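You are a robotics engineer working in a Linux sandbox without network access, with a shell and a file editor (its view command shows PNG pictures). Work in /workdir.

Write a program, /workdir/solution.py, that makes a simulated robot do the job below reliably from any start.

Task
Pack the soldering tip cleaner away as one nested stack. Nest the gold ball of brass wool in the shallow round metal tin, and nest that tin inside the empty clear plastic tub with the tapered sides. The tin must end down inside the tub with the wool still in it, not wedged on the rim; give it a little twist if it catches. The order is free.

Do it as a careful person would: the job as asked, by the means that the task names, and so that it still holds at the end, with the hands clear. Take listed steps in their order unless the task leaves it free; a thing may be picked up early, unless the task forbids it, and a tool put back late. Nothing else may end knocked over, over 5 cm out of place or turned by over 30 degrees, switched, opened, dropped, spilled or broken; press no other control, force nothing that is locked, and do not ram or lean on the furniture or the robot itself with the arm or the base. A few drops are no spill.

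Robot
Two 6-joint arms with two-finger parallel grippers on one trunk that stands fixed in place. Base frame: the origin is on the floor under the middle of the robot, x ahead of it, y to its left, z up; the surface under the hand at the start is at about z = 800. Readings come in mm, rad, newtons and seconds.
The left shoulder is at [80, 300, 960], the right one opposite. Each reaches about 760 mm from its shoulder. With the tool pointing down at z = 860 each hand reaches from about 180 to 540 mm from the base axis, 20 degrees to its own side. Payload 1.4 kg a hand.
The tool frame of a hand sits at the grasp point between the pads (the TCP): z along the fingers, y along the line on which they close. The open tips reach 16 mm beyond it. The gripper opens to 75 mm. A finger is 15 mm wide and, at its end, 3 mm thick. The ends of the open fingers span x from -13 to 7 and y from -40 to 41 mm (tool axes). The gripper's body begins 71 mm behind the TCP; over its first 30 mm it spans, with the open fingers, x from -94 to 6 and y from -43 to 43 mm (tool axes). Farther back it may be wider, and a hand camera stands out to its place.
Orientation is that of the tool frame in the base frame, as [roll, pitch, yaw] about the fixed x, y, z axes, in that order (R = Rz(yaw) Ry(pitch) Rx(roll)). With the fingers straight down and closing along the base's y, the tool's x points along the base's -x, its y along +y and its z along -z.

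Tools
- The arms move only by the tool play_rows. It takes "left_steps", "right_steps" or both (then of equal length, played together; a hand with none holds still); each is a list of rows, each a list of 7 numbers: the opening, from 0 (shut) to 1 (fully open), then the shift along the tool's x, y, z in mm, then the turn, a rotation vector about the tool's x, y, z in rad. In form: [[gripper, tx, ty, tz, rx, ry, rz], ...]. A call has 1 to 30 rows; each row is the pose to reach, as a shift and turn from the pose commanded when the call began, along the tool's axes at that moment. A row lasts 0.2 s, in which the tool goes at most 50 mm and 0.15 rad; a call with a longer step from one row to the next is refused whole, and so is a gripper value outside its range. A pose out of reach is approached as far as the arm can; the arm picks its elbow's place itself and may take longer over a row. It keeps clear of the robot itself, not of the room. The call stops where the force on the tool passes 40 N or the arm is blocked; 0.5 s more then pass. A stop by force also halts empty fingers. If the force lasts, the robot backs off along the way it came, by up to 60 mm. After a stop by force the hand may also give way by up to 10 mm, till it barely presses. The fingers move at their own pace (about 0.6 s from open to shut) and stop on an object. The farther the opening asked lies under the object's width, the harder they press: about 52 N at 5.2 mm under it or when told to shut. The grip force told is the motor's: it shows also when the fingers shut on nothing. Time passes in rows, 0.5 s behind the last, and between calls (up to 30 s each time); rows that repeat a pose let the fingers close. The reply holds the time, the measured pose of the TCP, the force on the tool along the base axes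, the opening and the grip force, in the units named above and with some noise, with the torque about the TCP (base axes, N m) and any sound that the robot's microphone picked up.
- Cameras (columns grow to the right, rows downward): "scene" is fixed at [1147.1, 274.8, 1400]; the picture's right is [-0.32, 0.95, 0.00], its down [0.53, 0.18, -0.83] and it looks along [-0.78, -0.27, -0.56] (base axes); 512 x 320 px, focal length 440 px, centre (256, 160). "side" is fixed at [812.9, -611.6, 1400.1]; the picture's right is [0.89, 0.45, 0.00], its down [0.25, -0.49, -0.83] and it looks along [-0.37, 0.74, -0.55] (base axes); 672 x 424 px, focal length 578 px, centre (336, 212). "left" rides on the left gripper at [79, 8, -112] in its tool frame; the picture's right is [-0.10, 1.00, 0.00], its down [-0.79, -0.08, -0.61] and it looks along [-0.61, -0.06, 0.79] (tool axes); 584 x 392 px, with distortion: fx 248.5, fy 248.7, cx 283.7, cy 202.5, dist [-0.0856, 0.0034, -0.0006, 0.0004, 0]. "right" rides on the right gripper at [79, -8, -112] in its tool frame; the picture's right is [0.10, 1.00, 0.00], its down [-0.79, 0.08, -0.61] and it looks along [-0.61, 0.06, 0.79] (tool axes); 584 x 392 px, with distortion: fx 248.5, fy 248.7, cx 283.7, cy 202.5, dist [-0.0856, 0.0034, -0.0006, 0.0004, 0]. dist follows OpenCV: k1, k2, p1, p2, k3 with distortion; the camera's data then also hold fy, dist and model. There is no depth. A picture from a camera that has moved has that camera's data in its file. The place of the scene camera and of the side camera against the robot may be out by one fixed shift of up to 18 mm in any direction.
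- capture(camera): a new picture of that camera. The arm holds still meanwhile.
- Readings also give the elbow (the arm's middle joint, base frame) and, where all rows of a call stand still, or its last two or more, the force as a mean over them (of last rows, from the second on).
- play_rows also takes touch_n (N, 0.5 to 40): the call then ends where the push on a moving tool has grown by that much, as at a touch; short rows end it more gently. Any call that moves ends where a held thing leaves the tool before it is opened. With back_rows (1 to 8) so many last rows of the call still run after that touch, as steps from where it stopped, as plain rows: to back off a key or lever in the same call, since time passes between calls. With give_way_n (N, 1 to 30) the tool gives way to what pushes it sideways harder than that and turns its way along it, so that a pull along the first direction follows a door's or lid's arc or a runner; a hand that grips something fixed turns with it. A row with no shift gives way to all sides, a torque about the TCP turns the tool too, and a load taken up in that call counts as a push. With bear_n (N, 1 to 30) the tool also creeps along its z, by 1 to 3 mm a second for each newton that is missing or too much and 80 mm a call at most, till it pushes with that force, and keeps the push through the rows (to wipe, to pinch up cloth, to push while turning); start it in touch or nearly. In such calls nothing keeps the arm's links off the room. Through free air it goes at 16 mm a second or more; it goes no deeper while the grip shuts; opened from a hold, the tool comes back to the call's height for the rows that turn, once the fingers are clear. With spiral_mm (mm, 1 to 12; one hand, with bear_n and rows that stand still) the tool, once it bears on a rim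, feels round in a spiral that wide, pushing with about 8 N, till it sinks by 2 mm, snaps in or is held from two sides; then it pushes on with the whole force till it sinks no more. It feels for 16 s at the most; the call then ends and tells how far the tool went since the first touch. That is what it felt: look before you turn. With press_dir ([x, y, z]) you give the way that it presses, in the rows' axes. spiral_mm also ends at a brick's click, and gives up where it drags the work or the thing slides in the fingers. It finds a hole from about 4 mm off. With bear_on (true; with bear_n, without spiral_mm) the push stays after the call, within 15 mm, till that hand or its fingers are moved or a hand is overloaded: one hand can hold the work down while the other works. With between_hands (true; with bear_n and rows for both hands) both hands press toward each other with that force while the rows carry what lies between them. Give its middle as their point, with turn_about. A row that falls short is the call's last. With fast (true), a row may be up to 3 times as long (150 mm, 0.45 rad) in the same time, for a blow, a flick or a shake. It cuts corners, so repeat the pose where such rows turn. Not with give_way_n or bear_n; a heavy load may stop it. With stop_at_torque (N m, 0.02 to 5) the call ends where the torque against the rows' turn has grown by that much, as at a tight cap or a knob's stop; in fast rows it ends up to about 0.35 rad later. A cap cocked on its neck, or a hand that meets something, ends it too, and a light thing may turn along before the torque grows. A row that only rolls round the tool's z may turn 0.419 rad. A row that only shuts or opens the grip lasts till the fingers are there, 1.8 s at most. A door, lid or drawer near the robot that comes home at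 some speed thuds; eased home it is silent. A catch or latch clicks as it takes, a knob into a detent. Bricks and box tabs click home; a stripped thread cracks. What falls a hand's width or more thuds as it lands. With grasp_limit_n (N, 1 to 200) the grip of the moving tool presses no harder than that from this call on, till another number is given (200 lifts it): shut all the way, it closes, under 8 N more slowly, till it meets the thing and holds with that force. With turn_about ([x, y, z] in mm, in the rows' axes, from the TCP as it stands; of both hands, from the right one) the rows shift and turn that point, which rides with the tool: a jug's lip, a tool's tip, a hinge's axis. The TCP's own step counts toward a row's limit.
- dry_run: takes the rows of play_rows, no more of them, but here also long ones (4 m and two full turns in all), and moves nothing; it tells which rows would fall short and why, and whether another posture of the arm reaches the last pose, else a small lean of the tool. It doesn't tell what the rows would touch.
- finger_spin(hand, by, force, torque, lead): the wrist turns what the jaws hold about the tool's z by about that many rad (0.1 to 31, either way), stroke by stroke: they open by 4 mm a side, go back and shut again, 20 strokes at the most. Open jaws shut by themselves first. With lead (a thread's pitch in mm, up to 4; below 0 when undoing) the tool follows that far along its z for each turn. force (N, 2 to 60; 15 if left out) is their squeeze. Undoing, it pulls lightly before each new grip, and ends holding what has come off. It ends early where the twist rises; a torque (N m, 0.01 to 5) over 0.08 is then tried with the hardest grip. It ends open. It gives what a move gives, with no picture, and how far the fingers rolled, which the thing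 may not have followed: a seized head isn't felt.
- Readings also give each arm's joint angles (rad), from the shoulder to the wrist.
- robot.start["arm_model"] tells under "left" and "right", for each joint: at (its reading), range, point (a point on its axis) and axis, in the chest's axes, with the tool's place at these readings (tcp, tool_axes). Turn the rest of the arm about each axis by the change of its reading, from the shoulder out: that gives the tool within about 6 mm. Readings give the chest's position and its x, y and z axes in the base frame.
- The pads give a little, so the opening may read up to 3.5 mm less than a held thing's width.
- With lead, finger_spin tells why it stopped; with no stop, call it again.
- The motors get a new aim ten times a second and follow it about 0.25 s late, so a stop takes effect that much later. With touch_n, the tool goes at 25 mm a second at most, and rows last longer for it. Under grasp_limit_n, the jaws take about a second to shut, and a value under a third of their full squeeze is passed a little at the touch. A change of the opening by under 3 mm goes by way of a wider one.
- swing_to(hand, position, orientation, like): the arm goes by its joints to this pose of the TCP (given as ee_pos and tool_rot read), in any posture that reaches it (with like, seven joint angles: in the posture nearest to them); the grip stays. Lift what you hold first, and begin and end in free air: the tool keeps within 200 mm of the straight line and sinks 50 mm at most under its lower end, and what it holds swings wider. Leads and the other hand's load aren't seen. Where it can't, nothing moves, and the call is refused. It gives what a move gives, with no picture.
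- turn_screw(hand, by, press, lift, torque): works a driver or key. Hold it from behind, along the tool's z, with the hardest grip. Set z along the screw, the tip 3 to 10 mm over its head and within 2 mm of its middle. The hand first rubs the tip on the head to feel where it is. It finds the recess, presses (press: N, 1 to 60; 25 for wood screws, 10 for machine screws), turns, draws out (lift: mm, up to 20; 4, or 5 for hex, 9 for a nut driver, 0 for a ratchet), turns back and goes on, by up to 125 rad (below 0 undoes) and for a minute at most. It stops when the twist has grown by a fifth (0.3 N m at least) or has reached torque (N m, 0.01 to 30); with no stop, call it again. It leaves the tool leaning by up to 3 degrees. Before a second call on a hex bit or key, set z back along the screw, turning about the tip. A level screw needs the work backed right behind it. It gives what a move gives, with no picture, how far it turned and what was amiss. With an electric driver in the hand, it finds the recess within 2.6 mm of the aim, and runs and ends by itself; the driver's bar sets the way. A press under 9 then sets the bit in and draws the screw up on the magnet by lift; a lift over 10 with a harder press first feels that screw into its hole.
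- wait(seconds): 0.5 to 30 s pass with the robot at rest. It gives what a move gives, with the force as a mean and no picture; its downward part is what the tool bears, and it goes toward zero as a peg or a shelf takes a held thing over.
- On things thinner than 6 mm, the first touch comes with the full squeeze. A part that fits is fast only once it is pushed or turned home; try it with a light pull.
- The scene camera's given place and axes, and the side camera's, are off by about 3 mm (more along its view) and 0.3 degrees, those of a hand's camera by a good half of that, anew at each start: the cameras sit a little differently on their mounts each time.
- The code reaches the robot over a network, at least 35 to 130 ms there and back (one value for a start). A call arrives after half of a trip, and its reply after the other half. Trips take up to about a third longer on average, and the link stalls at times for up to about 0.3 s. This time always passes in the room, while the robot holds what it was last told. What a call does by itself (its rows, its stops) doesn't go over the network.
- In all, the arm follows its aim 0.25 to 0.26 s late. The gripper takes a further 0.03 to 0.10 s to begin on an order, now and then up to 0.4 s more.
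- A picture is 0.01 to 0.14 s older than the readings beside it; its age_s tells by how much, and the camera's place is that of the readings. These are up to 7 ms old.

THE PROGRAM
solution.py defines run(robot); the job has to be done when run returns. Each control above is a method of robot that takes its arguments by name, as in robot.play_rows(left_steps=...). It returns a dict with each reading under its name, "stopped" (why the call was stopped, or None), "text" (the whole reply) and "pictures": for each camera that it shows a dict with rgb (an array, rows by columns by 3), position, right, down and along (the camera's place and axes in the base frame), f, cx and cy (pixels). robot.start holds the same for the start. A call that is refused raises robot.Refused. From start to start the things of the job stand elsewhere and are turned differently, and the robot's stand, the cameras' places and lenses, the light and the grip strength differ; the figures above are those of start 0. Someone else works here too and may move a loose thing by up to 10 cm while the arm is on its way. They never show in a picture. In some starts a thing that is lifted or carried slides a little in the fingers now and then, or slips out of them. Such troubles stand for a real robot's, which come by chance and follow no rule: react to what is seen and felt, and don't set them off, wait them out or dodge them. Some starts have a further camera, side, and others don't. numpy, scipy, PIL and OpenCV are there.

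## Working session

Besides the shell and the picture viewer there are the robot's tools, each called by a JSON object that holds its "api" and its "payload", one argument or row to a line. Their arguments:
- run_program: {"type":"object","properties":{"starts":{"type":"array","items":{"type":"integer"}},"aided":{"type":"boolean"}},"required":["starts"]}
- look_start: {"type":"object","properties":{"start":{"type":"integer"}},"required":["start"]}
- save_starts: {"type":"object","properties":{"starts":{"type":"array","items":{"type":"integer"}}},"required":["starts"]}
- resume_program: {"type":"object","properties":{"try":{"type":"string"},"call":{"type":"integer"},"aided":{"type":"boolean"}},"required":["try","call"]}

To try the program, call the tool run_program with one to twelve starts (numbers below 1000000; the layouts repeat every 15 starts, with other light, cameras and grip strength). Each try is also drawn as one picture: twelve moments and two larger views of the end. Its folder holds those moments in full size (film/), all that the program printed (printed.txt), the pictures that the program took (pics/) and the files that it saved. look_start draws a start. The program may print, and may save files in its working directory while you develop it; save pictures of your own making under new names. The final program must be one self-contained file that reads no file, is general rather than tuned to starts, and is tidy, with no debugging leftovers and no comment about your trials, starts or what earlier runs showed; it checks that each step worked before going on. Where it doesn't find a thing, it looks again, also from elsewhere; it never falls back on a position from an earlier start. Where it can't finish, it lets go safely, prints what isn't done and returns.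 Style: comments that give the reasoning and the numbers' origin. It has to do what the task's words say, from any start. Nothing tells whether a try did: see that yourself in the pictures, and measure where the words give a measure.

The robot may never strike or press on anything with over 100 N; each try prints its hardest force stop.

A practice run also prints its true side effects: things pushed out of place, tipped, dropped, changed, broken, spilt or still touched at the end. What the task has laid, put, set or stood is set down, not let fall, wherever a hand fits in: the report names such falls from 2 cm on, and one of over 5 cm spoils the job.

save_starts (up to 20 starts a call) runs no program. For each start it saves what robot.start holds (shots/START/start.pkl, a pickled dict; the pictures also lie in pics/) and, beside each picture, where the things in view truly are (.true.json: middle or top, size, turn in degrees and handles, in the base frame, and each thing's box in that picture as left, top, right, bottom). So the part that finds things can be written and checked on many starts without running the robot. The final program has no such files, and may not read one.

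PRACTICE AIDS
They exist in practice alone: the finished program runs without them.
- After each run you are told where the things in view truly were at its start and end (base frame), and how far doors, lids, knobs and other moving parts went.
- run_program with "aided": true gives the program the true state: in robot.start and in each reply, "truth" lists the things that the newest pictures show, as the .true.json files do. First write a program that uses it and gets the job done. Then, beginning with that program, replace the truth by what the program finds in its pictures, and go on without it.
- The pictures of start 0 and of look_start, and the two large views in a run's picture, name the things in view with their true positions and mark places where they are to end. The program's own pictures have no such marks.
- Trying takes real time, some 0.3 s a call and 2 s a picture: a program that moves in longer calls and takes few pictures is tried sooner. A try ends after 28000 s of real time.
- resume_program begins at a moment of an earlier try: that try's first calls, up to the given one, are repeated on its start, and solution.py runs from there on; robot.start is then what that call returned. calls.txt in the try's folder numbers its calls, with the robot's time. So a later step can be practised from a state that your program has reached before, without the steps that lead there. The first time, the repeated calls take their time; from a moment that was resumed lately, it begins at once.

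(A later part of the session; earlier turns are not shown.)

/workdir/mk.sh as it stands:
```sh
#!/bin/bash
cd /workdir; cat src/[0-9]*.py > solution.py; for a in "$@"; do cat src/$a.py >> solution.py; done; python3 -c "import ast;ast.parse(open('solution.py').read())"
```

{"api": "run_program", "payload": {
  "starts": [100,101,102,103,104,105,106,107,108,109,110,111],
  "aided": false
}}

```text
start 100: the program ran to its end; ended at 390 s after 312 calls; force stops 0; side effects: none; picture: runs/050_start100/film.png
truly, at the start (base frame, mm): brass wool middle [659.0, 1.0, 813.0], turned 178.0 degrees; tip cleaner tin middle [575.0, 79.0, 812.0], turned -3.0 degrees; plastic tub middle [692.0, 123.0, 824.0], turned -137.0 degrees; rechargeable battery middle [558.0, 326.0, 828.0], turned -15.0 degrees; rechargeable battery middle [560.0, 348.0, 828.0], turned -38.0 degrees; rechargeable battery middle [561.0, 369.0, 828.0], turned -61.0 degrees; cross-head terminal screw middle [573.0, -256.0, 828.0], turned to 0.0 degrees (shut 0.0, open 340.0); cleaning brush middle [565.0, -380.0, 817.0], turned -78.0 degrees; rechargeable battery middle [563.0, 391.0, 828.0], turned -84.0 degrees; battery rack middle [562.0, 380.0, 808.0], turned -94.0 degrees; terminal block middle [575.0, -240.0, 813.0], turned -97.0 degrees; slotted terminal screw middle [577.0, -224.0, 828.0], turned to 0.0 degrees (shut 0.0, open 340.0); rechargeable battery middle [564.0, 412.0, 828.0], turned -107.0 degrees; repair form pad middle [579.0, 226.0, 803.0], turned -97.0 degrees; rechargeable battery middle [566.0, 434.0, 828.0], turned -130.0 degrees; lid middle [660.0, -350.0, 847.0], turned -120.0 degrees
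truly, at the end (base frame, mm): brass wool middle [708.0, 33.0, 821.0], turned -153.0 degrees; tip cleaner tin middle [708.0, 34.0, 816.0], turned 19.0 degrees; plastic tub middle [710.0, 34.0, 824.0], turned -136.0 degrees; rechargeable battery middle [558.0, 326.0, 828.0], turned -15.0 degrees; rechargeable battery middle [560.0, 348.0, 828.0], turned -38.0 degrees; rechargeable battery middle [561.0, 369.0, 828.0], turned -61.0 degrees; cross-head terminal screw middle [573.0, -256.0, 828.0], turned to 0.0 degrees (shut 0.0, open 340.0); cleaning brush middle [565.0, -380.0, 817.0], turned -78.0 degrees; rechargeable battery middle [563.0, 391.0, 828.0], turned -84.0 degrees; battery rack middle [562.0, 380.0, 808.0], turned -94.0 degrees; terminal block middle [575.0, -240.0, 813.0], turned -97.0 degrees; slotted terminal screw middle [577.0, -224.0, 828.0], turned to 0.0 degrees (shut 0.0, open 340.0); rechargeable battery middle [564.0, 412.0, 828.0], turned -107.0 degrees; repair form pad middle [579.0, 226.0, 803.0], turned -97.0 degrees; rechargeable battery middle [566.0, 434.0, 828.0], turned -130.0 degrees; lid middle [660.0, -350.0, 847.0], turned -120.0 degrees
truly, parts that move: cross-head terminal screw turns from 0 (shut) to 340 (open) degrees: 0 at the start, 0 to 0 on the way, 0 at the end; slotted terminal screw turns from 0 (shut) to 340 (open) degrees: 0 at the start, 0 to 0 on the way, 0 at the end; pouch zip slides from 0 (shut) to 110 (open) mm: 0 at the start, 0 to 0 on the way, 0 at the end; bit case lid turns from 0 (shut) to 150 (open) degrees: -0 at the start, -0 to -0 on the way, -0 at the end; bit case latch turns from 0 (shut) to 75 (open) degrees: 0 at the start, 0 to 0 on the way, 0 at the end
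The wool is in the tin, and the tin is in the tub.

start 101: the program ran to its end; ended at 151 s after 119 calls; force stops 0; side effects: none; picture: runs/050_start101/film.png
truly, at the start (base frame, mm): brass wool middle [650.0, -110.0, 813.0], turned -90.0 degrees; tip cleaner tin middle [614.0, 8.0, 812.0], turned -24.0 degrees; plastic tub middle [642.0, 123.0, 824.0], turned -137.0 degrees; rechargeable battery middle [508.0, 326.0, 828.0], turned -15.0 degrees; rechargeable battery middle [510.0, 348.0, 828.0], turned -38.0 degrees; cross-head terminal screw middle [523.0, -256.0, 828.0], turned to 0.0 degrees (shut 0.0, open 340.0); rechargeable battery middle [511.0, 369.0, 828.0], turned -61.0 degrees; cleaning brush middle [515.0, -380.0, 817.0], turned -78.0 degrees; rechargeable battery middle [513.0, 391.0, 828.0], turned -84.0 degrees; terminal block middle [525.0, -240.0, 813.0], turned -97.0 degrees; slotted terminal screw middle [527.0, -224.0, 828.0], turned to 0.0 degrees (shut 0.0, open 340.0); battery rack middle [512.0, 380.0, 808.0], turned -94.0 degrees; repair form pad middle [529.0, 226.0, 803.0], turned -97.0 degrees; rechargeable battery middle [514.0, 412.0, 828.0], turned -107.0 degrees; rechargeable battery middle [516.0, 434.0, 828.0], turned -130.0 degrees; lid middle [610.0, -350.0, 847.0], turned -120.0 degrees
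truly, at the end (base frame, mm): brass wool middle [643.0, 126.0, 821.0], turned -75.0 degrees; tip cleaner tin middle [643.0, 127.0, 816.0], turned -13.0 degrees; plastic tub middle [642.0, 125.0, 824.0], turned -138.0 degrees; rechargeable battery middle [508.0, 326.0, 828.0], turned -15.0 degrees; rechargeable battery middle [510.0, 348.0, 828.0], turned -38.0 degrees; rechargeable battery middle [511.0, 369.0, 828.0], turned -61.0 degrees; cross-head terminal screw middle [523.0, -256.0, 828.0], turned to 0.0 degrees (shut 0.0, open 340.0); rechargeable battery middle [513.0, 391.0, 828.0], turned -84.0 degrees; cleaning brush middle [515.0, -380.0, 817.0], turned -78.0 degrees; battery rack middle [512.0, 380.0, 808.0], turned -94.0 degrees; terminal block middle [525.0, -240.0, 813.0], turned -97.0 degrees; slotted terminal screw middle [527.0, -224.0, 828.0], turned to 0.0 degrees (shut 0.0, open 340.0); rechargeable battery middle [514.0, 412.0, 828.0], turned -107.0 degrees; repair form pad middle [529.0, 226.0, 803.0], turned -97.0 degrees; rechargeable battery middle [516.0, 434.0, 828.0], turned -130.0 degrees; lid middle [610.0, -350.0, 847.0], turned -120.0 degrees
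truly, parts that move: cross-head terminal screw turns from 0 (shut) to 340 (open) degrees: 0 at the start, 0 to 0 on the way, 0 at the end; slotted terminal screw turns from 0 (shut) to 340 (open) degrees: 0 at the start, 0 to 0 on the way, 0 at the end; pouch zip slides from 0 (shut) to 110 (open) mm: 0 at the start, 0 to 0 on the way, 0 at the end; tool pouch lid turns from 0 (shut) to 160 (open) degrees: -0 at the start, -0 to -0 on the way, -0 at the end; bit case lid turns from 0 (shut) to 150 (open) degrees: -0 at the start, -0 to -0 on the way, -0 at the end; bit case latch turns from 0 (shut) to 75 (open) degrees: 0 at the start, 0 to 0 on the way, 0 at the end
The wool is in the tin, and the tin is in the tub.

start 102: the program ran to its end; ended at 167 s after 131 calls; force stops 0; side effects: none; picture: runs/050_start102/film.png
truly, at the start (base frame, mm): brass wool middle [616.0, -132.0, 813.0], turned -7.0 degrees; tip cleaner tin middle [630.0, 0.0, 812.0], turned -90.0 degrees; plastic tub middle [642.0, 123.0, 824.0], turned -137.0 degrees; rechargeable battery middle [508.0, 326.0, 828.0], turned -15.0 degrees; rechargeable battery middle [510.0, 348.0, 828.0], turned -38.0 degrees; rechargeable battery middle [511.0, 369.0, 828.0], turned -61.0 degrees; cleaning brush middle [515.0, -380.0, 817.0], turned -78.0 degrees; rechargeable battery middle [513.0, 391.0, 828.0], turned -84.0 degrees; battery rack middle [512.0, 380.0, 808.0], turned -94.0 degrees; terminal block middle [525.0, -240.0, 813.0], turned -97.0 degrees; rechargeable battery middle [514.0, 412.0, 828.0], turned -107.0 degrees; repair form pad middle [529.0, 226.0, 803.0], turned -97.0 degrees; rechargeable battery middle [516.0, 434.0, 828.0], turned -130.0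 degrees; lid middle [610.0, -350.0, 847.0], turned -120.0 degrees; flux jar middle [610.0, -350.0, 825.0], turned -120.0 degrees; radio board middle [535.0, -115.0, 809.0], turned -114.0 degrees
truly, at the end (base frame, mm): brass wool middle [640.0, 124.0, 821.0], turned 14.0 degrees; tip cleaner tin middle [640.0, 124.0, 816.0], turned -80.0 degrees; plastic tub middle [642.0, 122.0, 824.0], turned -136.0 degrees; rechargeable battery middle [508.0, 326.0, 828.0], turned -15.0 degrees; rechargeable battery middle [510.0, 348.0, 828.0], turned -38.0 degrees; cross-head terminal screw middle [523.0, -256.0, 828.0], turned to 0.0 degrees (shut 0.0, open 340.0); rechargeable battery middle [511.0, 369.0, 828.0], turned -61.0 degrees; cleaning brush middle [515.0, -380.0, 817.0], turned -78.0 degrees; rechargeable battery middle [513.0, 391.0, 828.0], turned -84.0 degrees; terminal block middle [525.0, -240.0, 813.0], turned -97.0 degrees; slotted terminal screw middle [527.0, -224.0, 828.0], turned to 0.0 degrees (shut 0.0, open 340.0); battery rack middle [512.0, 380.0, 808.0], turned -94.0 degrees; rechargeable battery middle [514.0, 412.0, 828.0], turned -107.0 degrees; repair form pad middle [529.0, 226.0, 803.0], turned -97.0 degrees; rechargeable battery middle [516.0, 434.0, 828.0], turned -130.0 degrees; lid middle [610.0, -350.0, 847.0], turned -120.0 degrees
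truly, parts that move: cross-head terminal screw turns from 0 (shut) to 340 (open) degrees: 0 at the start, 0 to 0 on the way, 0 at the end; slotted terminal screw turns from 0 (shut) to 340 (open) degrees: 0 at the start, 0 to 0 on the way, 0 at the end; pouch zip slides from 0 (shut) to 110 (open) mm: 0 at the start, 0 to 0 on the way, 0 at the end; bit case latch turns from 0 (shut) to 75 (open) degrees: 0 at the start, 0 to 0 on the way, 0 at the end; bit case lid turns from 0 (shut) to 150 (open) degrees: -0 at the start, -0 to -0 on the way, -0 at the end
The wool is in the tin, and the tin is in the tub.

start 103: the program ran to its end; ended at 155 s after 128 calls; force stops 0; side effects: none; picture: runs/050_start103/film.png
truly, at the start (base frame, mm): brass wool middle [623.0, -126.0, 813.0], turned -180.0 degrees; tip cleaner tin middle [630.0, 0.0, 812.0], turned -90.0 degrees; plastic tub middle [642.0, 123.0, 824.0], turned -137.0 degrees; rechargeable battery middle [508.0, 326.0, 828.0], turned -15.0 degrees; rechargeable battery middle [510.0, 348.0, 828.0], turned -38.0 degrees; rechargeable battery middle [511.0, 369.0, 828.0], turned -61.0 degrees; cross-head terminal screw middle [523.0, -256.0, 828.0], turned to 0.0 degrees (shut 0.0, open 340.0); cleaning brush middle [515.0, -380.0, 817.0], turned -78.0 degrees; rechargeable battery middle [513.0, 391.0, 828.0], turned -84.0 degrees; battery rack middle [512.0, 380.0, 808.0], turned -94.0 degrees; terminal block middle [525.0, -240.0, 813.0], turned -97.0 degrees; slotted terminal screw middle [527.0, -224.0, 828.0], turned to 0.0 degrees (shut 0.0, open 340.0); rechargeable battery middle [514.0, 412.0, 828.0], turned -107.0 degrees; repair form pad middle [529.0, 226.0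, 803.0], turned -97.0 degrees; rechargeable battery middle [516.0, 434.0, 828.0], turned -130.0 degrees; lid middle [610.0, -350.0, 847.0], turned -120.0 degrees
truly, at the end (base frame, mm): brass wool middle [643.0, 124.0, 821.0], turned -158.0 degrees; tip cleaner tin middle [643.0, 123.0, 816.0], turned -79.0 degrees; plastic tub middle [642.0, 124.0, 824.0], turned -137.0 degrees; rechargeable battery middle [508.0, 326.0, 828.0], turned -15.0 degrees; rechargeable battery middle [510.0, 348.0, 828.0], turned -38.0 degrees; rechargeable battery middle [511.0, 369.0, 828.0], turned -61.0 degrees; cross-head terminal screw middle [523.0, -256.0, 828.0], turned to 0.0 degrees (shut 0.0, open 340.0); cleaning brush middle [515.0, -380.0, 817.0], turned -78.0 degrees; rechargeable battery middle [513.0, 391.0, 828.0], turned -84.0 degrees; battery rack middle [512.0, 380.0, 808.0], turned -94.0 degrees; terminal block middle [525.0, -240.0, 813.0], turned -97.0 degrees; slotted terminal screw middle [527.0, -224.0, 828.0], turned to 0.0 degrees (shut 0.0, open 340.0); rechargeable battery middle [514.0, 412.0, 828.0], turned -107.0 degrees; repair form pad middle [529.0, 226.0, 803.0], turned -97.0 degrees; rechargeable battery middle [516.0, 434.0, 828.0], turned -130.0 degrees; lid middle [610.0, -350.0, 847.0], turned -120.0 degrees
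truly, parts that move: cross-head terminal screw turns from 0 (shut) to 340 (open) degrees: 0 at the start, 0 to 0 on the way, 0 at the end; slotted terminal screw turns from 0 (shut) to 340 (open) degrees: 0 at the start, 0 to 0 on the way, 0 at the end; pouch zip slides from 0 (shut) to 110 (open) mm: 0 at the start, 0 to 0 on the way, 0 at the end; bit case latch turns from 0 (shut) to 75 (open) degrees: 0 at the start, 0 to 0 on the way, 0 at the end; bit case lid turns from 0 (shut) to 150 (open) degrees: -0 at the start, -0 to -0 on the way, -0 at the end
The wool is in the tin, and the tin is in the tub.

start 104: the program ran to its end; ended at 140 s after 121 calls; force stops 0; side effects: none; picture: runs/050_start104/film.png
truly, at the start (base frame, mm): brass wool middle [631.0, -62.0, 813.0], turned -2.0 degrees; tip cleaner tin middle [618.0, 49.0, 812.0], turned -91.0 degrees; plastic tub middle [642.0, 173.0, 824.0], turned -137.0 degrees; cleaning brush middle [515.0, -330.0, 817.0], turned -78.0 degrees; rechargeable battery middle [508.0, 376.0, 828.0], turned -15.0 degrees; rechargeable battery middle [510.0, 398.0, 828.0], turned -38.0 degrees; repair form pad middle [529.0, 276.0, 803.0], turned -97.0 degrees; cross-head terminal screw middle [523.0, -206.0, 828.0], turned to 0.0 degrees (shut 0.0, open 340.0); rechargeable battery middle [511.0, 419.0, 828.0], turned -61.0 degrees; terminal block middle [525.0, -190.0, 813.0], turned -97.0 degrees; battery rack middle [512.0, 430.0, 808.0], turned -94.0 degrees; rechargeable battery middle [513.0, 441.0, 828.0], turned -84.0 degrees; slotted terminal screw middle [527.0, -174.0, 828.0], turned to 0.0 degrees (shut 0.0, open 340.0); rechargeable battery middle [514.0, 462.0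, 828.0], turned -107.0 degrees; lid middle [610.0, -300.0, 847.0], turned -120.0 degrees; flux jar middle [610.0, -300.0, 825.0], turned -120.0 degrees
truly, at the end (base frame, mm): brass wool middle [640.0, 175.0, 821.0], turned 8.0 degrees; tip cleaner tin middle [640.0, 175.0, 816.0], turned -86.0 degrees; plastic tub middle [642.0, 174.0, 824.0], turned -137.0 degrees; cleaning brush middle [515.0, -330.0, 817.0], turned -78.0 degrees; rechargeable battery middle [508.0, 376.0, 828.0], turned -15.0 degrees; repair form pad middle [529.0, 276.0, 803.0], turned -97.0 degrees; rechargeable battery middle [510.0, 398.0, 828.0], turned -38.0 degrees; cross-head terminal screw middle [523.0, -206.0, 828.0], turned to 0.0 degrees (shut 0.0, open 340.0); rechargeable battery middle [511.0, 419.0, 828.0], turned -61.0 degrees; terminal block middle [525.0, -190.0, 813.0], turned -97.0 degrees; battery rack middle [512.0, 430.0, 808.0], turned -94.0 degrees; rechargeable battery middle [513.0, 441.0, 828.0], turned -84.0 degrees; slotted terminal screw middle [527.0, -174.0, 828.0], turned to 0.0 degrees (shut 0.0, open 340.0); rechargeable battery middle [514.0, 462.0, 828.0], turned -107.0 degrees; lid middle [610.0, -300.0, 847.0], turned -120.0 degrees; flux jar middle [610.0, -300.0, 825.0], turned -120.0 degrees
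truly, parts that move: cross-head terminal screw turns from 0 (shut) to 340 (open) degrees: 0 at the start, 0 to 0 on the way, 0 at the end; slotted terminal screw turns from 0 (shut) to 340 (open) degrees: 0 at the start, 0 to 0 on the way, 0 at the end; pouch zip slides from 0 (shut) to 110 (open) mm: 0 at the start, 0 to 0 on the way, 0 at the end; bit case latch turns from 0 (shut) to 75 (open) degrees: 0 at the start, 0 to 0 on the way, 0 at the end; bit case lid turns from 0 (shut) to 150 (open) degrees: -0 at the start, -0 to -0 on the way, -0 at the end
The wool is in the tin, and the tin is in the tub.

start 105: the program ran to its end; ended at 157 s after 129 calls; force stops 0; side effects: none; picture: runs/050_start105/film.png
truly, at the start (base frame, mm): brass wool middle [623.0, -120.0, 813.0], turned -136.0 degrees; tip cleaner tin middle [630.0, 0.0, 812.0], turned -90.0 degrees; plastic tub middle [642.0, 123.0, 824.0], turned -137.0 degrees; rechargeable battery middle [508.0, 326.0, 828.0], turned -15.0 degrees; rechargeable battery middle [510.0, 348.0, 828.0], turned -38.0 degrees; cross-head terminal screw middle [523.0, -256.0, 828.0], turned to 0.0 degrees (shut 0.0, open 340.0); rechargeable battery middle [511.0, 369.0, 828.0], turned -61.0 degrees; cleaning brush middle [515.0, -380.0, 817.0], turned -78.0 degrees; terminal block middle [525.0, -240.0, 813.0], turned -97.0 degrees; slotted terminal screw middle [527.0, -224.0, 828.0], turned to 0.0 degrees (shut 0.0, open 340.0); rechargeable battery middle [513.0, 391.0, 828.0], turned -84.0 degrees; battery rack middle [512.0, 380.0, 808.0], turned -94.0 degrees; repair form pad middle [529.0, 226.0, 803.0], turned -97.0 degrees; rechargeable battery middle [514.0, 412.0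, 828.0], turned -107.0 degrees; rechargeable battery middle [516.0, 434.0, 828.0], turned -130.0 degrees; lid middle [610.0, -350.0, 847.0], turned -120.0 degrees
truly, at the end (base frame, mm): brass wool middle [642.0, 125.0, 821.0], turned -109.0 degrees; tip cleaner tin middle [641.0, 125.0, 816.0], turned -79.0 degrees; plastic tub middle [642.0, 124.0, 824.0], turned -137.0 degrees; rechargeable battery middle [508.0, 326.0, 828.0], turned -15.0 degrees; rechargeable battery middle [510.0, 348.0, 828.0], turned -38.0 degrees; cross-head terminal screw middle [523.0, -256.0, 828.0], turned to 0.0 degrees (shut 0.0, open 340.0); rechargeable battery middle [511.0, 369.0, 828.0], turned -61.0 degrees; cleaning brush middle [515.0, -380.0, 817.0], turned -78.0 degrees; terminal block middle [525.0, -240.0, 813.0], turned -97.0 degrees; slotted terminal screw middle [527.0, -224.0, 828.0], turned to 0.0 degrees (shut 0.0, open 340.0); rechargeable battery middle [513.0, 391.0, 828.0], turned -84.0 degrees; battery rack middle [512.0, 380.0, 808.0], turned -94.0 degrees; repair form pad middle [529.0, 226.0, 803.0], turned -97.0 degrees; rechargeable battery middle [514.0, 412.0, 828.0], turned -107.0 degrees; rechargeable battery middle [516.0, 434.0, 828.0], turned -130.0 degrees; lid middle [610.0, -350.0, 847.0], turned -120.0 degrees
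truly, parts that move: cross-head terminal screw turns from 0 (shut) to 340 (open) degrees: 0 at the start, 0 to 0 on the way, 0 at the end; slotted terminal screw turns from 0 (shut) to 340 (open) degrees: 0 at the start, 0 to 0 on the way, 0 at the end; pouch zip slides from 0 (shut) to 110 (open) mm: 0 at the start, 0 to 0 on the way, 0 at the end; bit case lid turns from 0 (shut) to 150 (open) degrees: -0 at the start, -0 to -0 on the way, -0 at the end; bit case latch turns from 0 (shut) to 75 (open) degrees: 0 at the start, 0 to 0 on the way, 0 at the end
The wool is in the tin, and the tin is in the tub.

start 106: the program ran to its end; ended at 165 s after 129 calls; force stops 0; side effects: none; picture: runs/050_start106/film.png
truly, at the start (base frame, mm): brass wool middle [650.0, -60.0, 813.0], turned -90.0 degrees; tip cleaner tin middle [612.0, 38.0, 812.0], turned 103.0 degrees; plastic tub middle [642.0, 173.0, 824.0], turned -137.0 degrees; cleaning brush middle [515.0, -330.0, 817.0], turned -78.0 degrees; rechargeable battery middle [508.0, 376.0, 828.0], turned -15.0 degrees; repair form pad middle [529.0, 276.0, 803.0], turned -97.0 degrees; rechargeable battery middle [510.0, 398.0, 828.0], turned -38.0 degrees; cross-head terminal screw middle [523.0, -206.0, 828.0], turned to 0.0 degrees (shut 0.0, open 340.0); rechargeable battery middle [511.0, 419.0, 828.0], turned -61.0 degrees; terminal block middle [525.0, -190.0, 813.0], turned -97.0 degrees; slotted terminal screw middle [527.0, -174.0, 828.0], turned to 0.0 degrees (shut 0.0, open 340.0); battery rack middle [512.0, 430.0, 808.0], turned -94.0 degrees; rechargeable battery middle [513.0, 441.0, 828.0], turned -84.0 degrees; rechargeable battery middle [514.0, 462.0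, 828.0], turned -107.0 degrees; lid middle [610.0, -300.0, 847.0], turned -120.0 degrees; flux jar middle [610.0, -300.0, 825.0], turned -120.0 degrees
truly, at the end (base frame, mm): brass wool middle [641.0, 174.0, 821.0], turned -65.0 degrees; tip cleaner tin middle [641.0, 174.0, 816.0], turned 116.0 degrees; plastic tub middle [642.0, 174.0, 824.0], turned -137.0 degrees; cleaning brush middle [515.0, -330.0, 817.0], turned -78.0 degrees; rechargeable battery middle [508.0, 376.0, 828.0], turned -15.0 degrees; repair form pad middle [529.0, 276.0, 803.0], turned -97.0 degrees; rechargeable battery middle [510.0, 398.0, 828.0], turned -38.0 degrees; cross-head terminal screw middle [523.0, -206.0, 828.0], turned to 0.0 degrees (shut 0.0, open 340.0); rechargeable battery middle [511.0, 419.0, 828.0], turned -61.0 degrees; terminal block middle [525.0, -190.0, 813.0], turned -97.0 degrees; battery rack middle [512.0, 430.0, 808.0], turned -94.0 degrees; rechargeable battery middle [513.0, 441.0, 828.0], turned -84.0 degrees; slotted terminal screw middle [527.0, -174.0, 828.0], turned to 0.0 degrees (shut 0.0, open 340.0); rechargeable battery middle [514.0, 462.0, 828.0], turned -107.0 degrees; lid middle [610.0, -300.0, 847.0], turned -120.0 degrees; flux jar middle [610.0, -300.0, 825.0], turned -120.0 degrees
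truly, parts that move: cross-head terminal screw turns from 0 (shut) to 340 (open) degrees: 0 at the start, 0 to 0 on the way, 0 at the end; slotted terminal screw turns from 0 (shut) to 340 (open) degrees: 0 at the start, 0 to 0 on the way, 0 at the end; pouch zip slides from 0 (shut) to 110 (open) mm: 0 at the start, 0 to 0 on the way, 0 at the end; tool pouch lid turns from 0 (shut) to 160 (open) degrees: -0 at the start, -0 to -0 on the way, -0 at the end; bit case latch turns from 0 (shut) to 75 (open) degrees: 0 at the start, 0 to 0 on the way, 0 at the end; bit case lid turns from 0 (shut) to 150 (open) degrees: -0 at the start, -0 to -0 on the way, -0 at the end
The wool is in the tin, and the tin is in the tub.

start 107: the program ran to its end; ended at 147 s after 127 calls; force stops 0; side effects: none; picture: runs/050_start107/film.png
truly, at the start (base frame, mm): brass wool middle [687.0, -185.0, 813.0], turned 178.0 degrees; tip cleaner tin middle [630.0, -50.0, 812.0], turned -90.0 degrees; plastic tub middle [642.0, 73.0, 824.0], turned -137.0 degrees; rechargeable battery middle [510.0, 298.0, 828.0], turned -38.0 degrees; rechargeable battery middle [508.0, 276.0, 828.0], turned -15.0 degrees; rechargeable battery middle [511.0, 319.0, 828.0], turned -61.0 degrees; rechargeable battery middle [513.0, 341.0, 828.0], turned -84.0 degrees; cross-head terminal screw middle [523.0, -306.0, 828.0], turned to 0.0 degrees (shut 0.0, open 340.0); battery rack middle [512.0, 330.0, 808.0], turned -94.0 degrees; slotted terminal screw middle [527.0, -274.0, 828.0], turned to 0.0 degrees (shut 0.0, open 340.0); rechargeable battery middle [514.0, 362.0, 828.0], turned -107.0 degrees; terminal block middle [525.0, -290.0, 813.0], turned -97.0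 degrees; rechargeable battery middle [516.0, 384.0, 828.0], turned -130.0 degrees; cleaning brush middle [515.0, -430.0, 817.0], turned -78.0 degrees; repair form pad middle [529.0, 176.0, 803.0], turned -97.0 degrees; radio board middle [535.0, -165.0, 809.0], turned -114.0 degrees
truly, at the end (base frame, mm): brass wool middle [640.0, 74.0, 821.0], turned -164.0 degrees; tip cleaner tin middle [640.0, 74.0, 816.0], turned -80.0 degrees; plastic tub middle [642.0, 73.0, 824.0], turned -137.0 degrees; rechargeable battery middle [510.0, 298.0, 828.0], turned -38.0 degrees; rechargeable battery middle [508.0, 276.0, 828.0], turned -15.0 degrees; rechargeable battery middle [511.0, 319.0, 828.0], turned -61.0 degrees; rechargeable battery middle [513.0, 341.0, 828.0], turned -84.0 degrees; cross-head terminal screw middle [523.0, -306.0, 828.0], turned to 0.0 degrees (shut 0.0, open 340.0); slotted terminal screw middle [527.0, -274.0, 828.0], turned to 0.0 degrees (shut 0.0, open 340.0); battery rack middle [512.0, 330.0, 808.0], turned -94.0 degrees; rechargeable battery middle [514.0, 362.0, 828.0], turned -107.0 degrees; terminal block middle [525.0, -290.0, 813.0], turned -97.0 degrees; rechargeable battery middle [516.0, 384.0, 828.0], turned -130.0 degrees; cleaning brush middle [515.0, -430.0, 817.0], turned -78.0 degrees; repair form pad middle [529.0, 176.0, 803.0], turned -97.0 degrees; radio board middle [535.0, -165.0, 809.0], turned -114.0 degrees
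truly, parts that move: cross-head terminal screw turns from 0 (shut) to 340 (open) degrees: 0 at the start, 0 to 0 on the way, 0 at the end; slotted terminal screw turns from 0 (shut) to 340 (open) degrees: 0 at the start, 0 to 0 on the way, 0 at the end; pouch zip slides from 0 (shut) to 110 (open) mm: 0 at the start, 0 to 0 on the way, 0 at the end; tool pouch lid turns from 0 (shut) to 160 (open) degrees: -0 at the start, -0 to -0 on the way, -0 at the end; bit case latch turns from 0 (shut) to 75 (open) degrees: 0 at the start, 0 to 0 on the way, 0 at the end; bit case lid turns from 0 (shut) to 150 (open) degrees: -0 at the start, -0 to -0 on the way, -0 at the end
The wool is in the tin, and the tin is in the tub.

start 108: the program ran to its end; ended at 148 s after 129 calls; force stops 0; side effects: none; picture: runs/050_start108/film.png
truly, at the start (base frame, mm): brass wool middle [626.0, 77.0, 813.0], turned -163.0 degrees; tip cleaner tin middle [620.0, -50.0, 812.0], turned 90.0 degrees; plastic tub middle [608.0, -173.0, 824.0], turned 43.0 degrees; orange-ringed screwdriver bit middle [418.0, -328.0, 815.0], turned 46.0 degrees; yellow-ringed screwdriver bit middle [424.0, -334.0, 815.0], turned 46.0 degrees; black-ringed screwdriver bit middle [430.0, -340.0, 815.0], turned 46.0 degrees; cross-head screwdriver middle [400.0, -233.0, 813.0], turned 45.0 degrees; fuse box lid middle [353.0, 368.0, 840.0], turned to -0.0 degrees (shut 0.0, open 110.0); sticky note middle [467.0, -280.0, 824.0], turned 46.0 degrees; bit case lid middle [468.0, -272.0, 821.0], turned to -0.0 degrees (shut 0.0, open 150.0); fuse box middle [353.0, 368.0, 827.0], turned 0.0 degrees; bit case middle [466.0, -271.0, 810.0], turned 46.0 degrees; wire offcut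 middle [361.0, -359.0, 800.0], turned 90.0 degrees; pump plunger middle [328.0, 252.0, 807.0], slid to -0.0 (shut 0.0, open 18.0); bit case latch middle [492.0, -307.0, 811.0], turned to 0.0 degrees (shut 0.0, open 75.0); soldering iron middle [380.0, 216.0, 817.0], turned 10.0 degrees
truly, at the end (base frame, mm): brass wool middle [610.0, -173.0, 821.0], turned 169.0 degrees; tip cleaner tin middle [610.0, -174.0, 816.0], turned 80.0 degrees; plastic tub middle [608.0, -174.0, 824.0], turned 43.0 degrees; orange-ringed screwdriver bit middle [418.0, -328.0, 815.0], turned 46.0 degrees; yellow-ringed screwdriver bit middle [424.0, -334.0, 815.0], turned 46.0 degrees; black-ringed screwdriver bit middle [430.0, -340.0, 815.0], turned 46.0 degrees; cross-head screwdriver middle [400.0, -233.0, 813.0], turned 45.0 degrees; fuse box lid middle [353.0, 368.0, 840.0], turned to -0.0 degrees (shut 0.0, open 110.0); sticky note middle [467.0, -280.0, 824.0], turned 46.0 degrees; bit case lid middle [468.0, -272.0, 821.0], turned to -0.0 degrees (shut 0.0, open 150.0); fuse box middle [353.0, 368.0, 827.0], turned 0.0 degrees; wire offcut middle [361.0, -359.0, 800.0], turned 90.0 degrees; bit case middle [466.0, -271.0, 810.0], turned 46.0 degrees; pump plunger middle [328.0, 252.0, 807.0], slid to -0.0 (shut 0.0, open 18.0); soldering iron middle [380.0, 216.0, 817.0], turned 10.0 degrees; bit case latch middle [492.0, -307.0, 811.0], turned to 0.0 degrees (shut 0.0, open 75.0)
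truly, parts that move: fuse box lid turns from 0 (shut) to 110 (open) degrees: -0 at the start, -0 to -0 on the way, -0 at the end; bit case lid turns from 0 (shut) to 150 (open) degrees: -0 at the start, -0 to -0 on the way, -0 at the end; pump plunger slides from 0 (shut) to 18 (open) mm: -0 at the start, -0 to -0 on the way, -0 at the end; bit case latch turns from 0 (shut) to 75 (open) degrees: 0 at the start, 0 to 0 on the way, 0 at the end; soldering iron switch slides from 0 (shut) to 6 (open) mm: -0 at the start, -0 to -0 on the way, -0 at the end; multimeter dial turns from 0 (shut) to 180 (open) degrees: 0 at the start, 0 to 0 on the way, 0 at the end; heat-sink clip jaw turns from 0 (shut) to 22 (open) degrees: -0 at the start, -0 to -0 on the way, -0 at the end; soldering gun trigger slides from 0 (shut) to 6 (open) mm: -0 at the start, -0 to -0 on the way, -0 at the end
The wool is in the tin, and the tin is in the tub.

start 109: the program ran to its end; ended at 169 s after 130 calls; force stops 0; side effects: none; picture: runs/050_start109/film.png
truly, at the start (base frame, mm): brass wool middle [681.0, -78.0, 813.0], turned -85.0 degrees; tip cleaner tin middle [630.0, 50.0, 812.0], turned -90.0 degrees; plastic tub middle [642.0, 173.0, 824.0], turned -137.0 degrees; cleaning brush middle [515.0, -330.0, 817.0], turned -78.0 degrees; rechargeable battery middle [508.0, 376.0, 828.0], turned -15.0 degrees; repair form pad middle [529.0, 276.0, 803.0], turned -97.0 degrees; rechargeable battery middle [510.0, 398.0, 828.0], turned -38.0 degrees; cross-head terminal screw middle [523.0, -206.0, 828.0], turned to 0.0 degrees (shut 0.0, open 340.0); rechargeable battery middle [511.0, 419.0, 828.0], turned -61.0 degrees; terminal block middle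 [525.0, -190.0, 813.0], turned -97.0 degrees; slotted terminal screw middle [527.0, -174.0, 828.0], turned to 0.0 degrees (shut 0.0, open 340.0); battery rack middle [512.0, 430.0, 808.0], turned -94.0 degrees; rechargeable battery middle [513.0, 441.0, 828.0], turned -84.0 degrees; lid middle [610.0, -300.0, 847.0], turned -120.0 degrees; rechargeable battery middle [514.0, 462.0, 828.0], turned -107.0 degrees; flux jar middle [610.0, -300.0, 825.0], turned -120.0 degrees
truly, at the end (base frame, mm): brass wool middle [643.0, 174.0, 821.0], turned -58.0 degrees; tip cleaner tin middle [643.0, 174.0, 816.0], turned -78.0 degrees; plastic tub middle [642.0, 173.0, 824.0], turned -137.0 degrees; cleaning brush middle [515.0, -330.0, 817.0], turned -78.0 degrees; rechargeable battery middle [508.0, 376.0, 828.0], turned -15.0 degrees; repair form pad middle [529.0, 276.0, 803.0], turned -97.0 degrees; rechargeable battery middle [510.0, 398.0, 828.0], turned -38.0 degrees; cross-head terminal screw middle [523.0, -206.0, 828.0], turned to 0.0 degrees (shut 0.0, open 340.0); rechargeable battery middle [511.0, 419.0, 828.0], turned -61.0 degrees; terminal block middle [525.0, -190.0, 813.0], turned -97.0 degrees; slotted terminal screw middle [527.0, -174.0, 828.0], turned to 0.0 degrees (shut 0.0, open 340.0); battery rack middle [512.0, 430.0, 808.0], turned -94.0 degrees; rechargeable battery middle [513.0, 441.0, 828.0], turned -84.0 degrees; lid middle [610.0, -300.0, 847.0], turned -120.0 degrees; rechargeable battery middle [514.0, 462.0, 828.0], turned -107.0 degrees; flux jar middle [610.0, -300.0, 825.0], turned -120.0 degrees
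truly, parts that move: cross-head terminal screw turns from 0 (shut) to 340 (open) degrees: 0 at the start, 0 to 0 on the way, 0 at the end; slotted terminal screw turns from 0 (shut) to 340 (open) degrees: 0 at the start, 0 to 0 on the way, 0 at the end; tool pouch lid turns from 0 (shut) to 160 (open) degrees: -0 at the start, -0 to -0 on the way, -0 at the end; pouch zip slides from 0 (shut) to 110 (open) mm: 0 at the start, 0 to 0 on the way, 0 at the end; bit case lid turns from 0 (shut) to 150 (open) degrees: -0 at the start, -0 to -0 on the way, -0 at the end; bit case latch turns from 0 (shut) to 75 (open) degrees: 0 at the start, 0 to 0 on the way, 0 at the end
The wool is in the tin, and the tin is in the tub.

start 110: the program ran to its end; ended at 166 s after 130 calls; force stops 0; side effects: none; picture: runs/050_start110/film.png
truly, at the start (base frame, mm): brass wool middle [663.0, -47.0, 813.0], turned 5.0 degrees; tip cleaner tin middle [572.0, 135.0, 812.0], turned 83.0 degrees; plastic tub middle [692.0, 173.0, 824.0], turned -137.0 degrees; cleaning brush middle [565.0, -330.0, 817.0], turned -78.0 degrees; rechargeable battery middle [558.0, 376.0, 828.0], turned -15.0 degrees; rechargeable battery middle [560.0, 398.0, 828.0], turned -38.0 degrees; repair form pad middle [579.0, 276.0, 803.0], turned -97.0 degrees; rechargeable battery middle [561.0, 419.0, 828.0], turned -61.0 degrees; terminal block middle [575.0, -190.0, 813.0], turned -97.0 degrees; battery rack middle [562.0, 430.0, 808.0], turned -94.0 degrees; rechargeable battery middle [563.0, 441.0, 828.0], turned -84.0 degrees; rechargeable battery middle [566.0, 484.0, 828.0], turned -130.0 degrees; lid middle [660.0, -300.0, 847.0], turned -120.0 degrees; flux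 jar middle [660.0, -300.0, 825.0], turned -120.0 degrees; kitchen scale middle [608.0, -520.0, 809.0], turned 0.0 degrees; radio board middle [585.0, -65.0, 809.0], turned -114.0 degrees
truly, at the end (base frame, mm): brass wool middle [692.0, 176.0, 821.0], turned 31.0 degrees; tip cleaner tin middle [692.0, 176.0, 816.0], turned 91.0 degrees; plastic tub middle [692.0, 175.0, 824.0], turned -137.0 degrees; cleaning brush middle [565.0, -330.0, 817.0], turned -78.0 degrees; rechargeable battery middle [558.0, 376.0, 828.0], turned -15.0 degrees; rechargeable battery middle [560.0, 398.0, 828.0], turned -38.0 degrees; repair form pad middle [579.0, 276.0, 803.0], turned -97.0 degrees; cross-head terminal screw middle [573.0, -206.0, 828.0], turned to 0.0 degrees (shut 0.0, open 340.0); rechargeable battery middle [561.0, 419.0, 828.0], turned -61.0 degrees; terminal block middle [575.0, -190.0, 813.0], turned -97.0 degrees; slotted terminal screw middle [577.0, -174.0, 828.0], turned to 0.0 degrees (shut 0.0, open 340.0); battery rack middle [562.0, 430.0, 808.0], turned -94.0 degrees; rechargeable battery middle [563.0, 441.0, 828.0], turned -84.0 degrees; rechargeable battery middle [564.0, 462.0, 828.0], turned -107.0 degrees; lid middle [660.0, -300.0, 847.0], turned -120.0 degrees; flux jar middle [660.0, -300.0, 825.0], turned -120.0 degrees
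truly, parts that move: slotted terminal screw turns from 0 (shut) to 340 (open) degrees: 0 at the start, 0 to 0 on the way, 0 at the end; cross-head terminal screw turns from 0 (shut) to 340 (open) degrees: 0 at the start, 0 to 0 on the way, 0 at the end; pouch zip slides from 0 (shut) to 110 (open) mm: 0 at the start, 0 to 0 on the way, 0 at the end; tool pouch lid turns from 0 (shut) to 160 (open) degrees: -0 at the start, -0 to -0 on the way, -0 at the end; bit case latch turns from 0 (shut) to 75 (open) degrees: 0 at the start, 0 to 0 on the way, 0 at the end; bit case lid turns from 0 (shut) to 150 (open) degrees: -0 at the start, -0 to -0 on the way, -0 at the end
The wool is in the tin, and the tin is in the tub.

start 111: the program ran to its end; ended at 151 s after 127 calls; force stops 0; side effects: none; picture: runs/050_start111/film.png
truly, at the start (base frame, mm): brass wool middle [663.0, -119.0, 813.0], turned 1.0 degrees; tip cleaner tin middle [670.0, 5.0, 812.0], turned 94.0 degrees; plastic tub middle [692.0, 123.0, 824.0], turned -137.0 degrees; rechargeable battery middle [558.0, 326.0, 828.0], turned -15.0 degrees; rechargeable battery middle [560.0, 348.0, 828.0], turned -38.0 degrees; rechargeable battery middle [561.0, 369.0, 828.0], turned -61.0 degrees; cross-head terminal screw middle [573.0, -256.0, 828.0], turned to 0.0 degrees (shut 0.0, open 340.0); cleaning brush middle [565.0, -380.0, 817.0], turned -78.0 degrees; rechargeable battery middle [563.0, 391.0, 828.0], turned -84.0 degrees; battery rack middle [562.0, 380.0, 808.0], turned -94.0 degrees; terminal block middle [575.0, -240.0, 813.0], turned -97.0 degrees; slotted terminal screw middle [577.0, -224.0, 828.0], turned to 0.0 degrees (shut 0.0, open 340.0); rechargeable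 battery middle [564.0, 412.0, 828.0], turned -107.0 degrees; repair form pad middle [579.0, 226.0, 803.0], turned -97.0 degrees; rechargeable battery middle [566.0, 434.0, 828.0], turned -130.0 degrees; lid middle [660.0, -350.0, 847.0], turned -120.0 degrees
truly, at the end (base frame, mm): brass wool middle [691.0, 125.0, 821.0], turned 16.0 degrees; tip cleaner tin middle [691.0, 124.0, 816.0], turned 103.0 degrees; plastic tub middle [692.0, 124.0, 824.0], turned -137.0 degrees; rechargeable battery middle [558.0, 326.0, 828.0], turned -15.0 degrees; rechargeable battery middle [560.0, 348.0, 828.0], turned -38.0 degrees; rechargeable battery middle [561.0, 369.0, 828.0], turned -61.0 degrees; cross-head terminal screw middle [573.0, -256.0, 828.0], turned to 0.0 degrees (shut 0.0, open 340.0); cleaning brush middle [565.0, -380.0, 817.0], turned -78.0 degrees; rechargeable battery middle [563.0, 391.0, 828.0], turned -84.0 degrees; battery rack middle [562.0, 380.0, 808.0], turned -94.0 degrees; terminal block middle [575.0, -240.0, 813.0], turned -97.0 degrees; slotted terminal screw middle [577.0, -224.0, 828.0], turned to 0.0 degrees (shut 0.0, open 340.0); rechargeable battery middle [564.0, 412.0, 828.0], turned -107.0 degrees; repair form pad middle [579.0, 226.0, 803.0], turned -97.0 degrees; rechargeable battery middle [566.0, 434.0, 828.0], turned -130.0 degrees; lid middle [660.0, -350.0, 847.0], turned -120.0 degrees
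truly, parts that move: cross-head terminal screw turns from 0 (shut) to 340 (open) degrees: 0 at the start, 0 to 0 on the way, 0 at the end; slotted terminal screw turns from 0 (shut) to 340 (open) degrees: 0 at the start, 0 to 0 on the way, 0 at the end; pouch zip slides from 0 (shut) to 110 (open) mm: 0 at the start, 0 to 0 on the way, 0 at the end; tool pouch lid turns from 0 (shut) to 160 (open) degrees: -0 at the start, -0 to -0 on the way, -0 at the end; bit case lid turns from 0 (shut) to 150 (open) degrees: -0 at the start, -0 to -0 on the way, -0 at the end; bit case latch turns from 0 (shut) to 75 (open) degrees: 0 at the start, 0 to 0 on the way, 0 at the end
The wool is in the tin, and the tin is in the tub.
```

View /workdir/runs/050_start100/film.png

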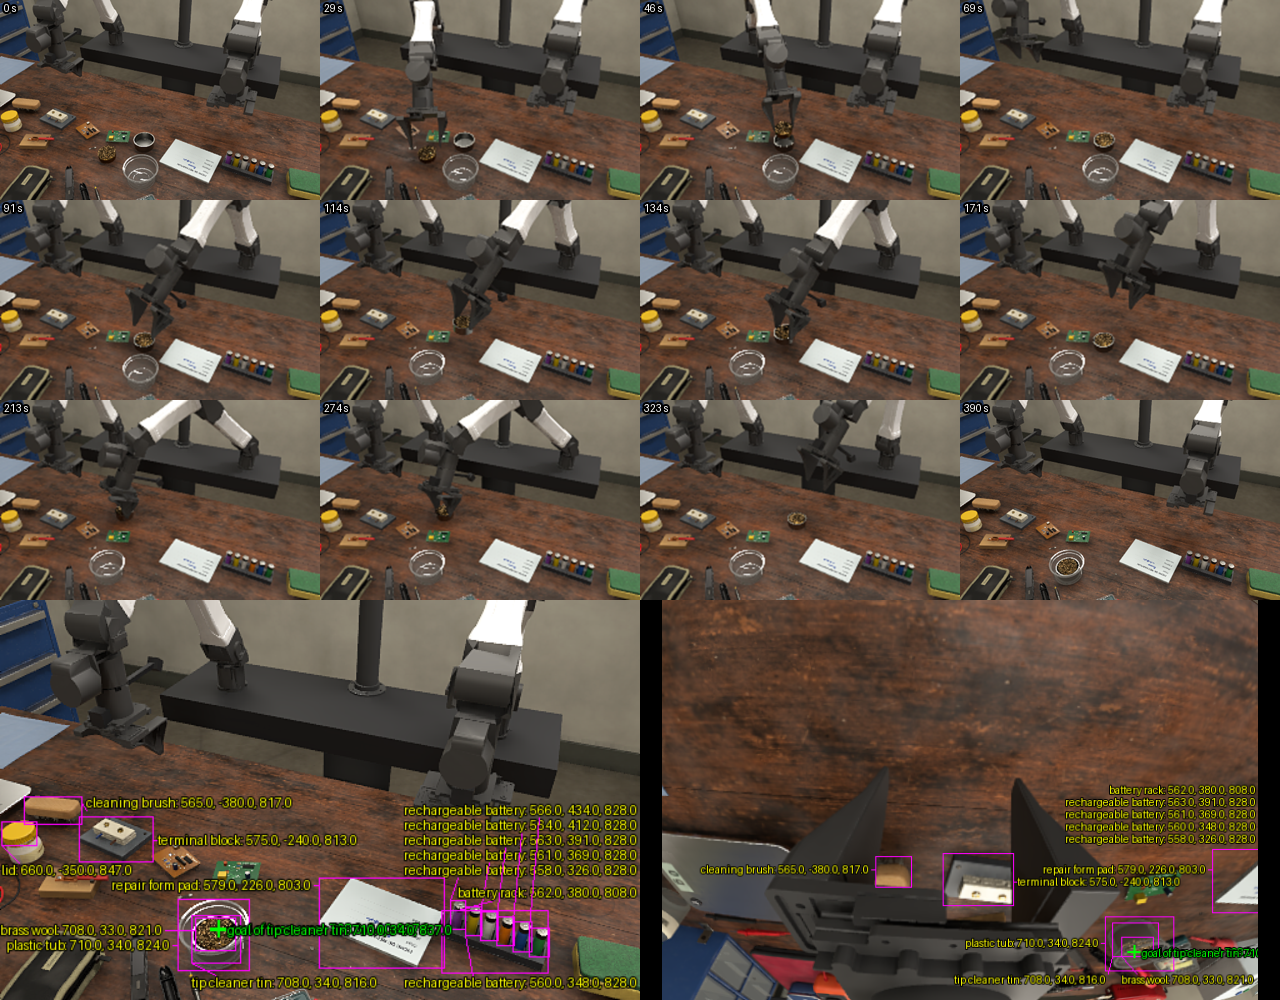

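```bash
cd /workdir; head -c 1500 runs/050_start100/calls.txt; echo; for s in 100 101 102 103 104 105 106 107 108 109 110 111; do echo $s $(grep -ci "left the tool\|slip\|thud\|stopped" runs/050_start$s/calls.txt); done; ls runs/050_start100/pics/*.png | wc -l
```

```text
1 1.0 s play_rows
2 3.4 s play_rows
3 3.5 s capture
4 5.1 s play_rows
5 5.2 s capture
6 7.2 s play_rows
7 7.3 s capture
8 8.7 s play_rows
9 8.8 s capture
10 17.4 s play_rows
11 17.4 s capture
12 19.1 s play_rows
13 19.2 s capture
14 20.5 s play_rows
15 22.7 s play_rows
16 22.8 s capture
17 24.4 s play_rows
18 24.5 s capture
19 25.6 s play_rows
20 26.7 s play_rows
21 27.7 s play_rows
22 28.7 s play_rows
23 29.7 s play_rows
24 29.8 s capture
25 30.9 s play_rows
26 31.9 s play_rows
27 33.0 s play_rows
28 33.9 s play_rows
29 34.9 s play_rows
30 35.9 s play_rows
31 36.0 s capture
32 38.5 s play_rows
33 38.6 s capture
34 40.9 s play_rows
35 42.1 s play_rows
36 44.9 s play_rows
37 45.0 s capture
38 46.2 s play_rows
39 47.2 s play_rows
40 48.2 s play_rows
41 49.2 s play_rows
42 50.2 s play_rows
43 50.3 s capture
44 51.5 s play_rows
45 52.5 s play_rows
46 53.5 s play_rows
47 54.5 s play_rows
48 55.5 s play_rows
49 56.5 s play_rows
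50 57.5 s play_rows
51 58.9 s play_rows
52 60.9 s play_rows
53 62.0 s play_rows
54 63.6 s play_rows
55 63.7 s capture
56 66.8 s play_rows
57 69.4 s play_rows
58 71.0 s play_rows
59 72.0 s play_rows
60 74.4 s play_rows
61 74.5 s capture
62 76.1 s play_rows
63 76.2 s capture
64 78.2 s play_rows
65 78.3 s capture
66 79.7 s play_rows
67 79.7 s capture
68 83.7 s play_rows
69 83.8 s capture
70 86.2 s play_rows
71 86.3 s capture
72 87.7 s play_rows
73 89.5 s play_rows
74 89.6 s capture
75 91.2 s play_rows
76 91.2 s capture
77 92.5 s play_rows
78 93.5 s play_rows
79
100 0
101 0
102 0
103 0
104 0
105 0
106 0
107 0
108 0
109 0
110 0
111 0
67
```

```bash
cd /workdir && ./mk.sh dev
```

```text
(no output)
```

{"api": "run_program", "payload": {
  "starts": [100],
  "aided": true
}}

```text
start 100: the program ran to its end; ended at 141 s after 118 calls; force stops 0; side effects: none; picture: runs/051_start100/film.png
truly, at the start (base frame, mm): brass wool middle [659.0, 1.0, 813.0], turned 178.0 degrees; tip cleaner tin middle [575.0, 79.0, 812.0], turned -3.0 degrees; plastic tub middle [692.0, 123.0, 824.0], turned -137.0 degrees; rechargeable battery middle [558.0, 326.0, 828.0], turned -15.0 degrees; rechargeable battery middle [560.0, 348.0, 828.0], turned -38.0 degrees; rechargeable battery middle [561.0, 369.0, 828.0], turned -61.0 degrees; cross-head terminal screw middle [573.0, -256.0, 828.0], turned to 0.0 degrees (shut 0.0, open 340.0); cleaning brush middle [565.0, -380.0, 817.0], turned -78.0 degrees; rechargeable battery middle [563.0, 391.0, 828.0], turned -84.0 degrees; battery rack middle [562.0, 380.0, 808.0], turned -94.0 degrees; terminal block middle [575.0, -240.0, 813.0], turned -97.0 degrees; slotted terminal screw middle [577.0, -224.0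, 828.0], turned to 0.0 degrees (shut 0.0, open 340.0); rechargeable battery middle [564.0, 412.0, 828.0], turned -107.0 degrees; repair form pad middle [579.0, 226.0, 803.0], turned -97.0 degrees; rechargeable battery middle [566.0, 434.0, 828.0], turned -130.0 degrees; lid middle [660.0, -350.0, 847.0], turned -120.0 degrees
truly, at the end (base frame, mm): brass wool middle [691.0, 126.0, 821.0], turned 176.0 degrees; tip cleaner tin middle [691.0, 126.0, 816.0], turned 5.0 degrees; plastic tub middle [692.0, 124.0, 824.0], turned -138.0 degrees; rechargeable battery middle [558.0, 326.0, 828.0], turned -15.0 degrees; rechargeable battery middle [560.0, 348.0, 828.0], turned -38.0 degrees; rechargeable battery middle [561.0, 369.0, 828.0], turned -61.0 degrees; cross-head terminal screw middle [573.0, -256.0, 828.0], turned to 0.0 degrees (shut 0.0, open 340.0); cleaning brush middle [565.0, -380.0, 817.0], turned -78.0 degrees; rechargeable battery middle [563.0, 391.0, 828.0], turned -84.0 degrees; battery rack middle [562.0, 380.0, 808.0], turned -94.0 degrees; terminal block middle [575.0, -240.0, 813.0], turned -97.0 degrees; slotted terminal screw middle [577.0, -224.0, 828.0], turned to 0.0 degrees (shut 0.0, open 340.0); rechargeable battery middle [564.0, 412.0, 828.0], turned -107.0 degrees; repair form pad middle [579.0, 226.0, 803.0], turned -97.0 degrees; rechargeable battery middle [566.0, 434.0, 828.0], turned -130.0 degrees; lid middle [660.0, -350.0, 847.0], turned -120.0 degrees
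truly, parts that move: cross-head terminal screw turns from 0 (shut) to 340 (open) degrees: 0 at the start, 0 to 0 on the way, 0 at the end; slotted terminal screw turns from 0 (shut) to 340 (open) degrees: 0 at the start, 0 to 0 on the way, 0 at the end; pouch zip slides from 0 (shut) to 110 (open) mm: 0 at the start, 0 to 0 on the way, 0 at the end; bit case lid turns from 0 (shut) to 150 (open) degrees: -0 at the start, -0 to -0 on the way, -0 at the end; bit case latch turns from 0 (shut) to 75 (open) degrees: 0 at the start, 0 to 0 on the way, 0 at the end
The wool is in the tin, and the tin is in the tub.
```

```bash
cd /workdir && ./mk.sh; grep -v "match\|search\|mount" runs/051_start100/notes.txt | cut -c1-150 | tail -n +18
```

```text
52 seated True ool575,79,817/0 tin575,79,812/0 tub692,123,824/0
66    fit locate tub [ 4.1 -2.3  6.8] [-0.6 -0.8] 0.3 1.0
68    fit locate full [ 3.1 -4.1  8.3] [-1.2 -0. ] 0.29 1.0
71    fit pick full [ 5.6 -6.   7.3] [-2.3  0.5] 0.38 1.0
73    fit pick full [ 3.6 -6.5  6.3] [-2.4  0.7] 0.33 1.0
80    fit pick full [ 4.5 -6.5  5.1] [-2.7  0.5] 0.29 1.0
89    fit pick full [ 4.3 -7.1  4.3] [-2.2  1.1] 0.23 1.0
90 PICKED full left tilt 51 skew 0.0 tips up 14.2 fwd 0.9 lat 0.1 w 58.2 ool575,79,817/0 tin575,79,812/0 tub692,123,824/0
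91    fit work full [ 5.4 -7.5  3.3] [-0.4 -0.1] 0.25 1.0
95    fit aim tub [ 5.6 -0.2  6.9] [-1.  -0.5] 0.29 1.0
98 sunk True [-0.3 -0.   0.8] ool694,124,875/0 tin694,124,870/0 tub692,123,824/0
99    fit aim tub [ 5.8 -0.3  6.9] [-1.1 -0.5] 0.29 1.0
99 sunk True [-0.5  0.   0.8] ool694,124,875/0 tin694,124,870/0 tub692,123,824/0
99 aimed tips up 15.2 fwd -0.2 lat 0.1 w 58.2 ool694,124,875/0 tin694,124,870/0 tub692,123,824/0
107 sunk True [-0.6  0.9 -0.1] ool695,125,841/2 tin694,125,836/2 tub692,123,824/0
111 RELEASED ool691,126,821/0 tin691,126,816/0 tub692,124,824/0
113    fit locate stack [4.7 0.4 7.9] [-0.7 -0.4] 0.33 0.96
113 seated True ool691,126,821/0 tin691,126,816/0 tub692,124,824/0
118 END ool691,126,821/0 tin691,126,816/0 tub692,124,824/0
```

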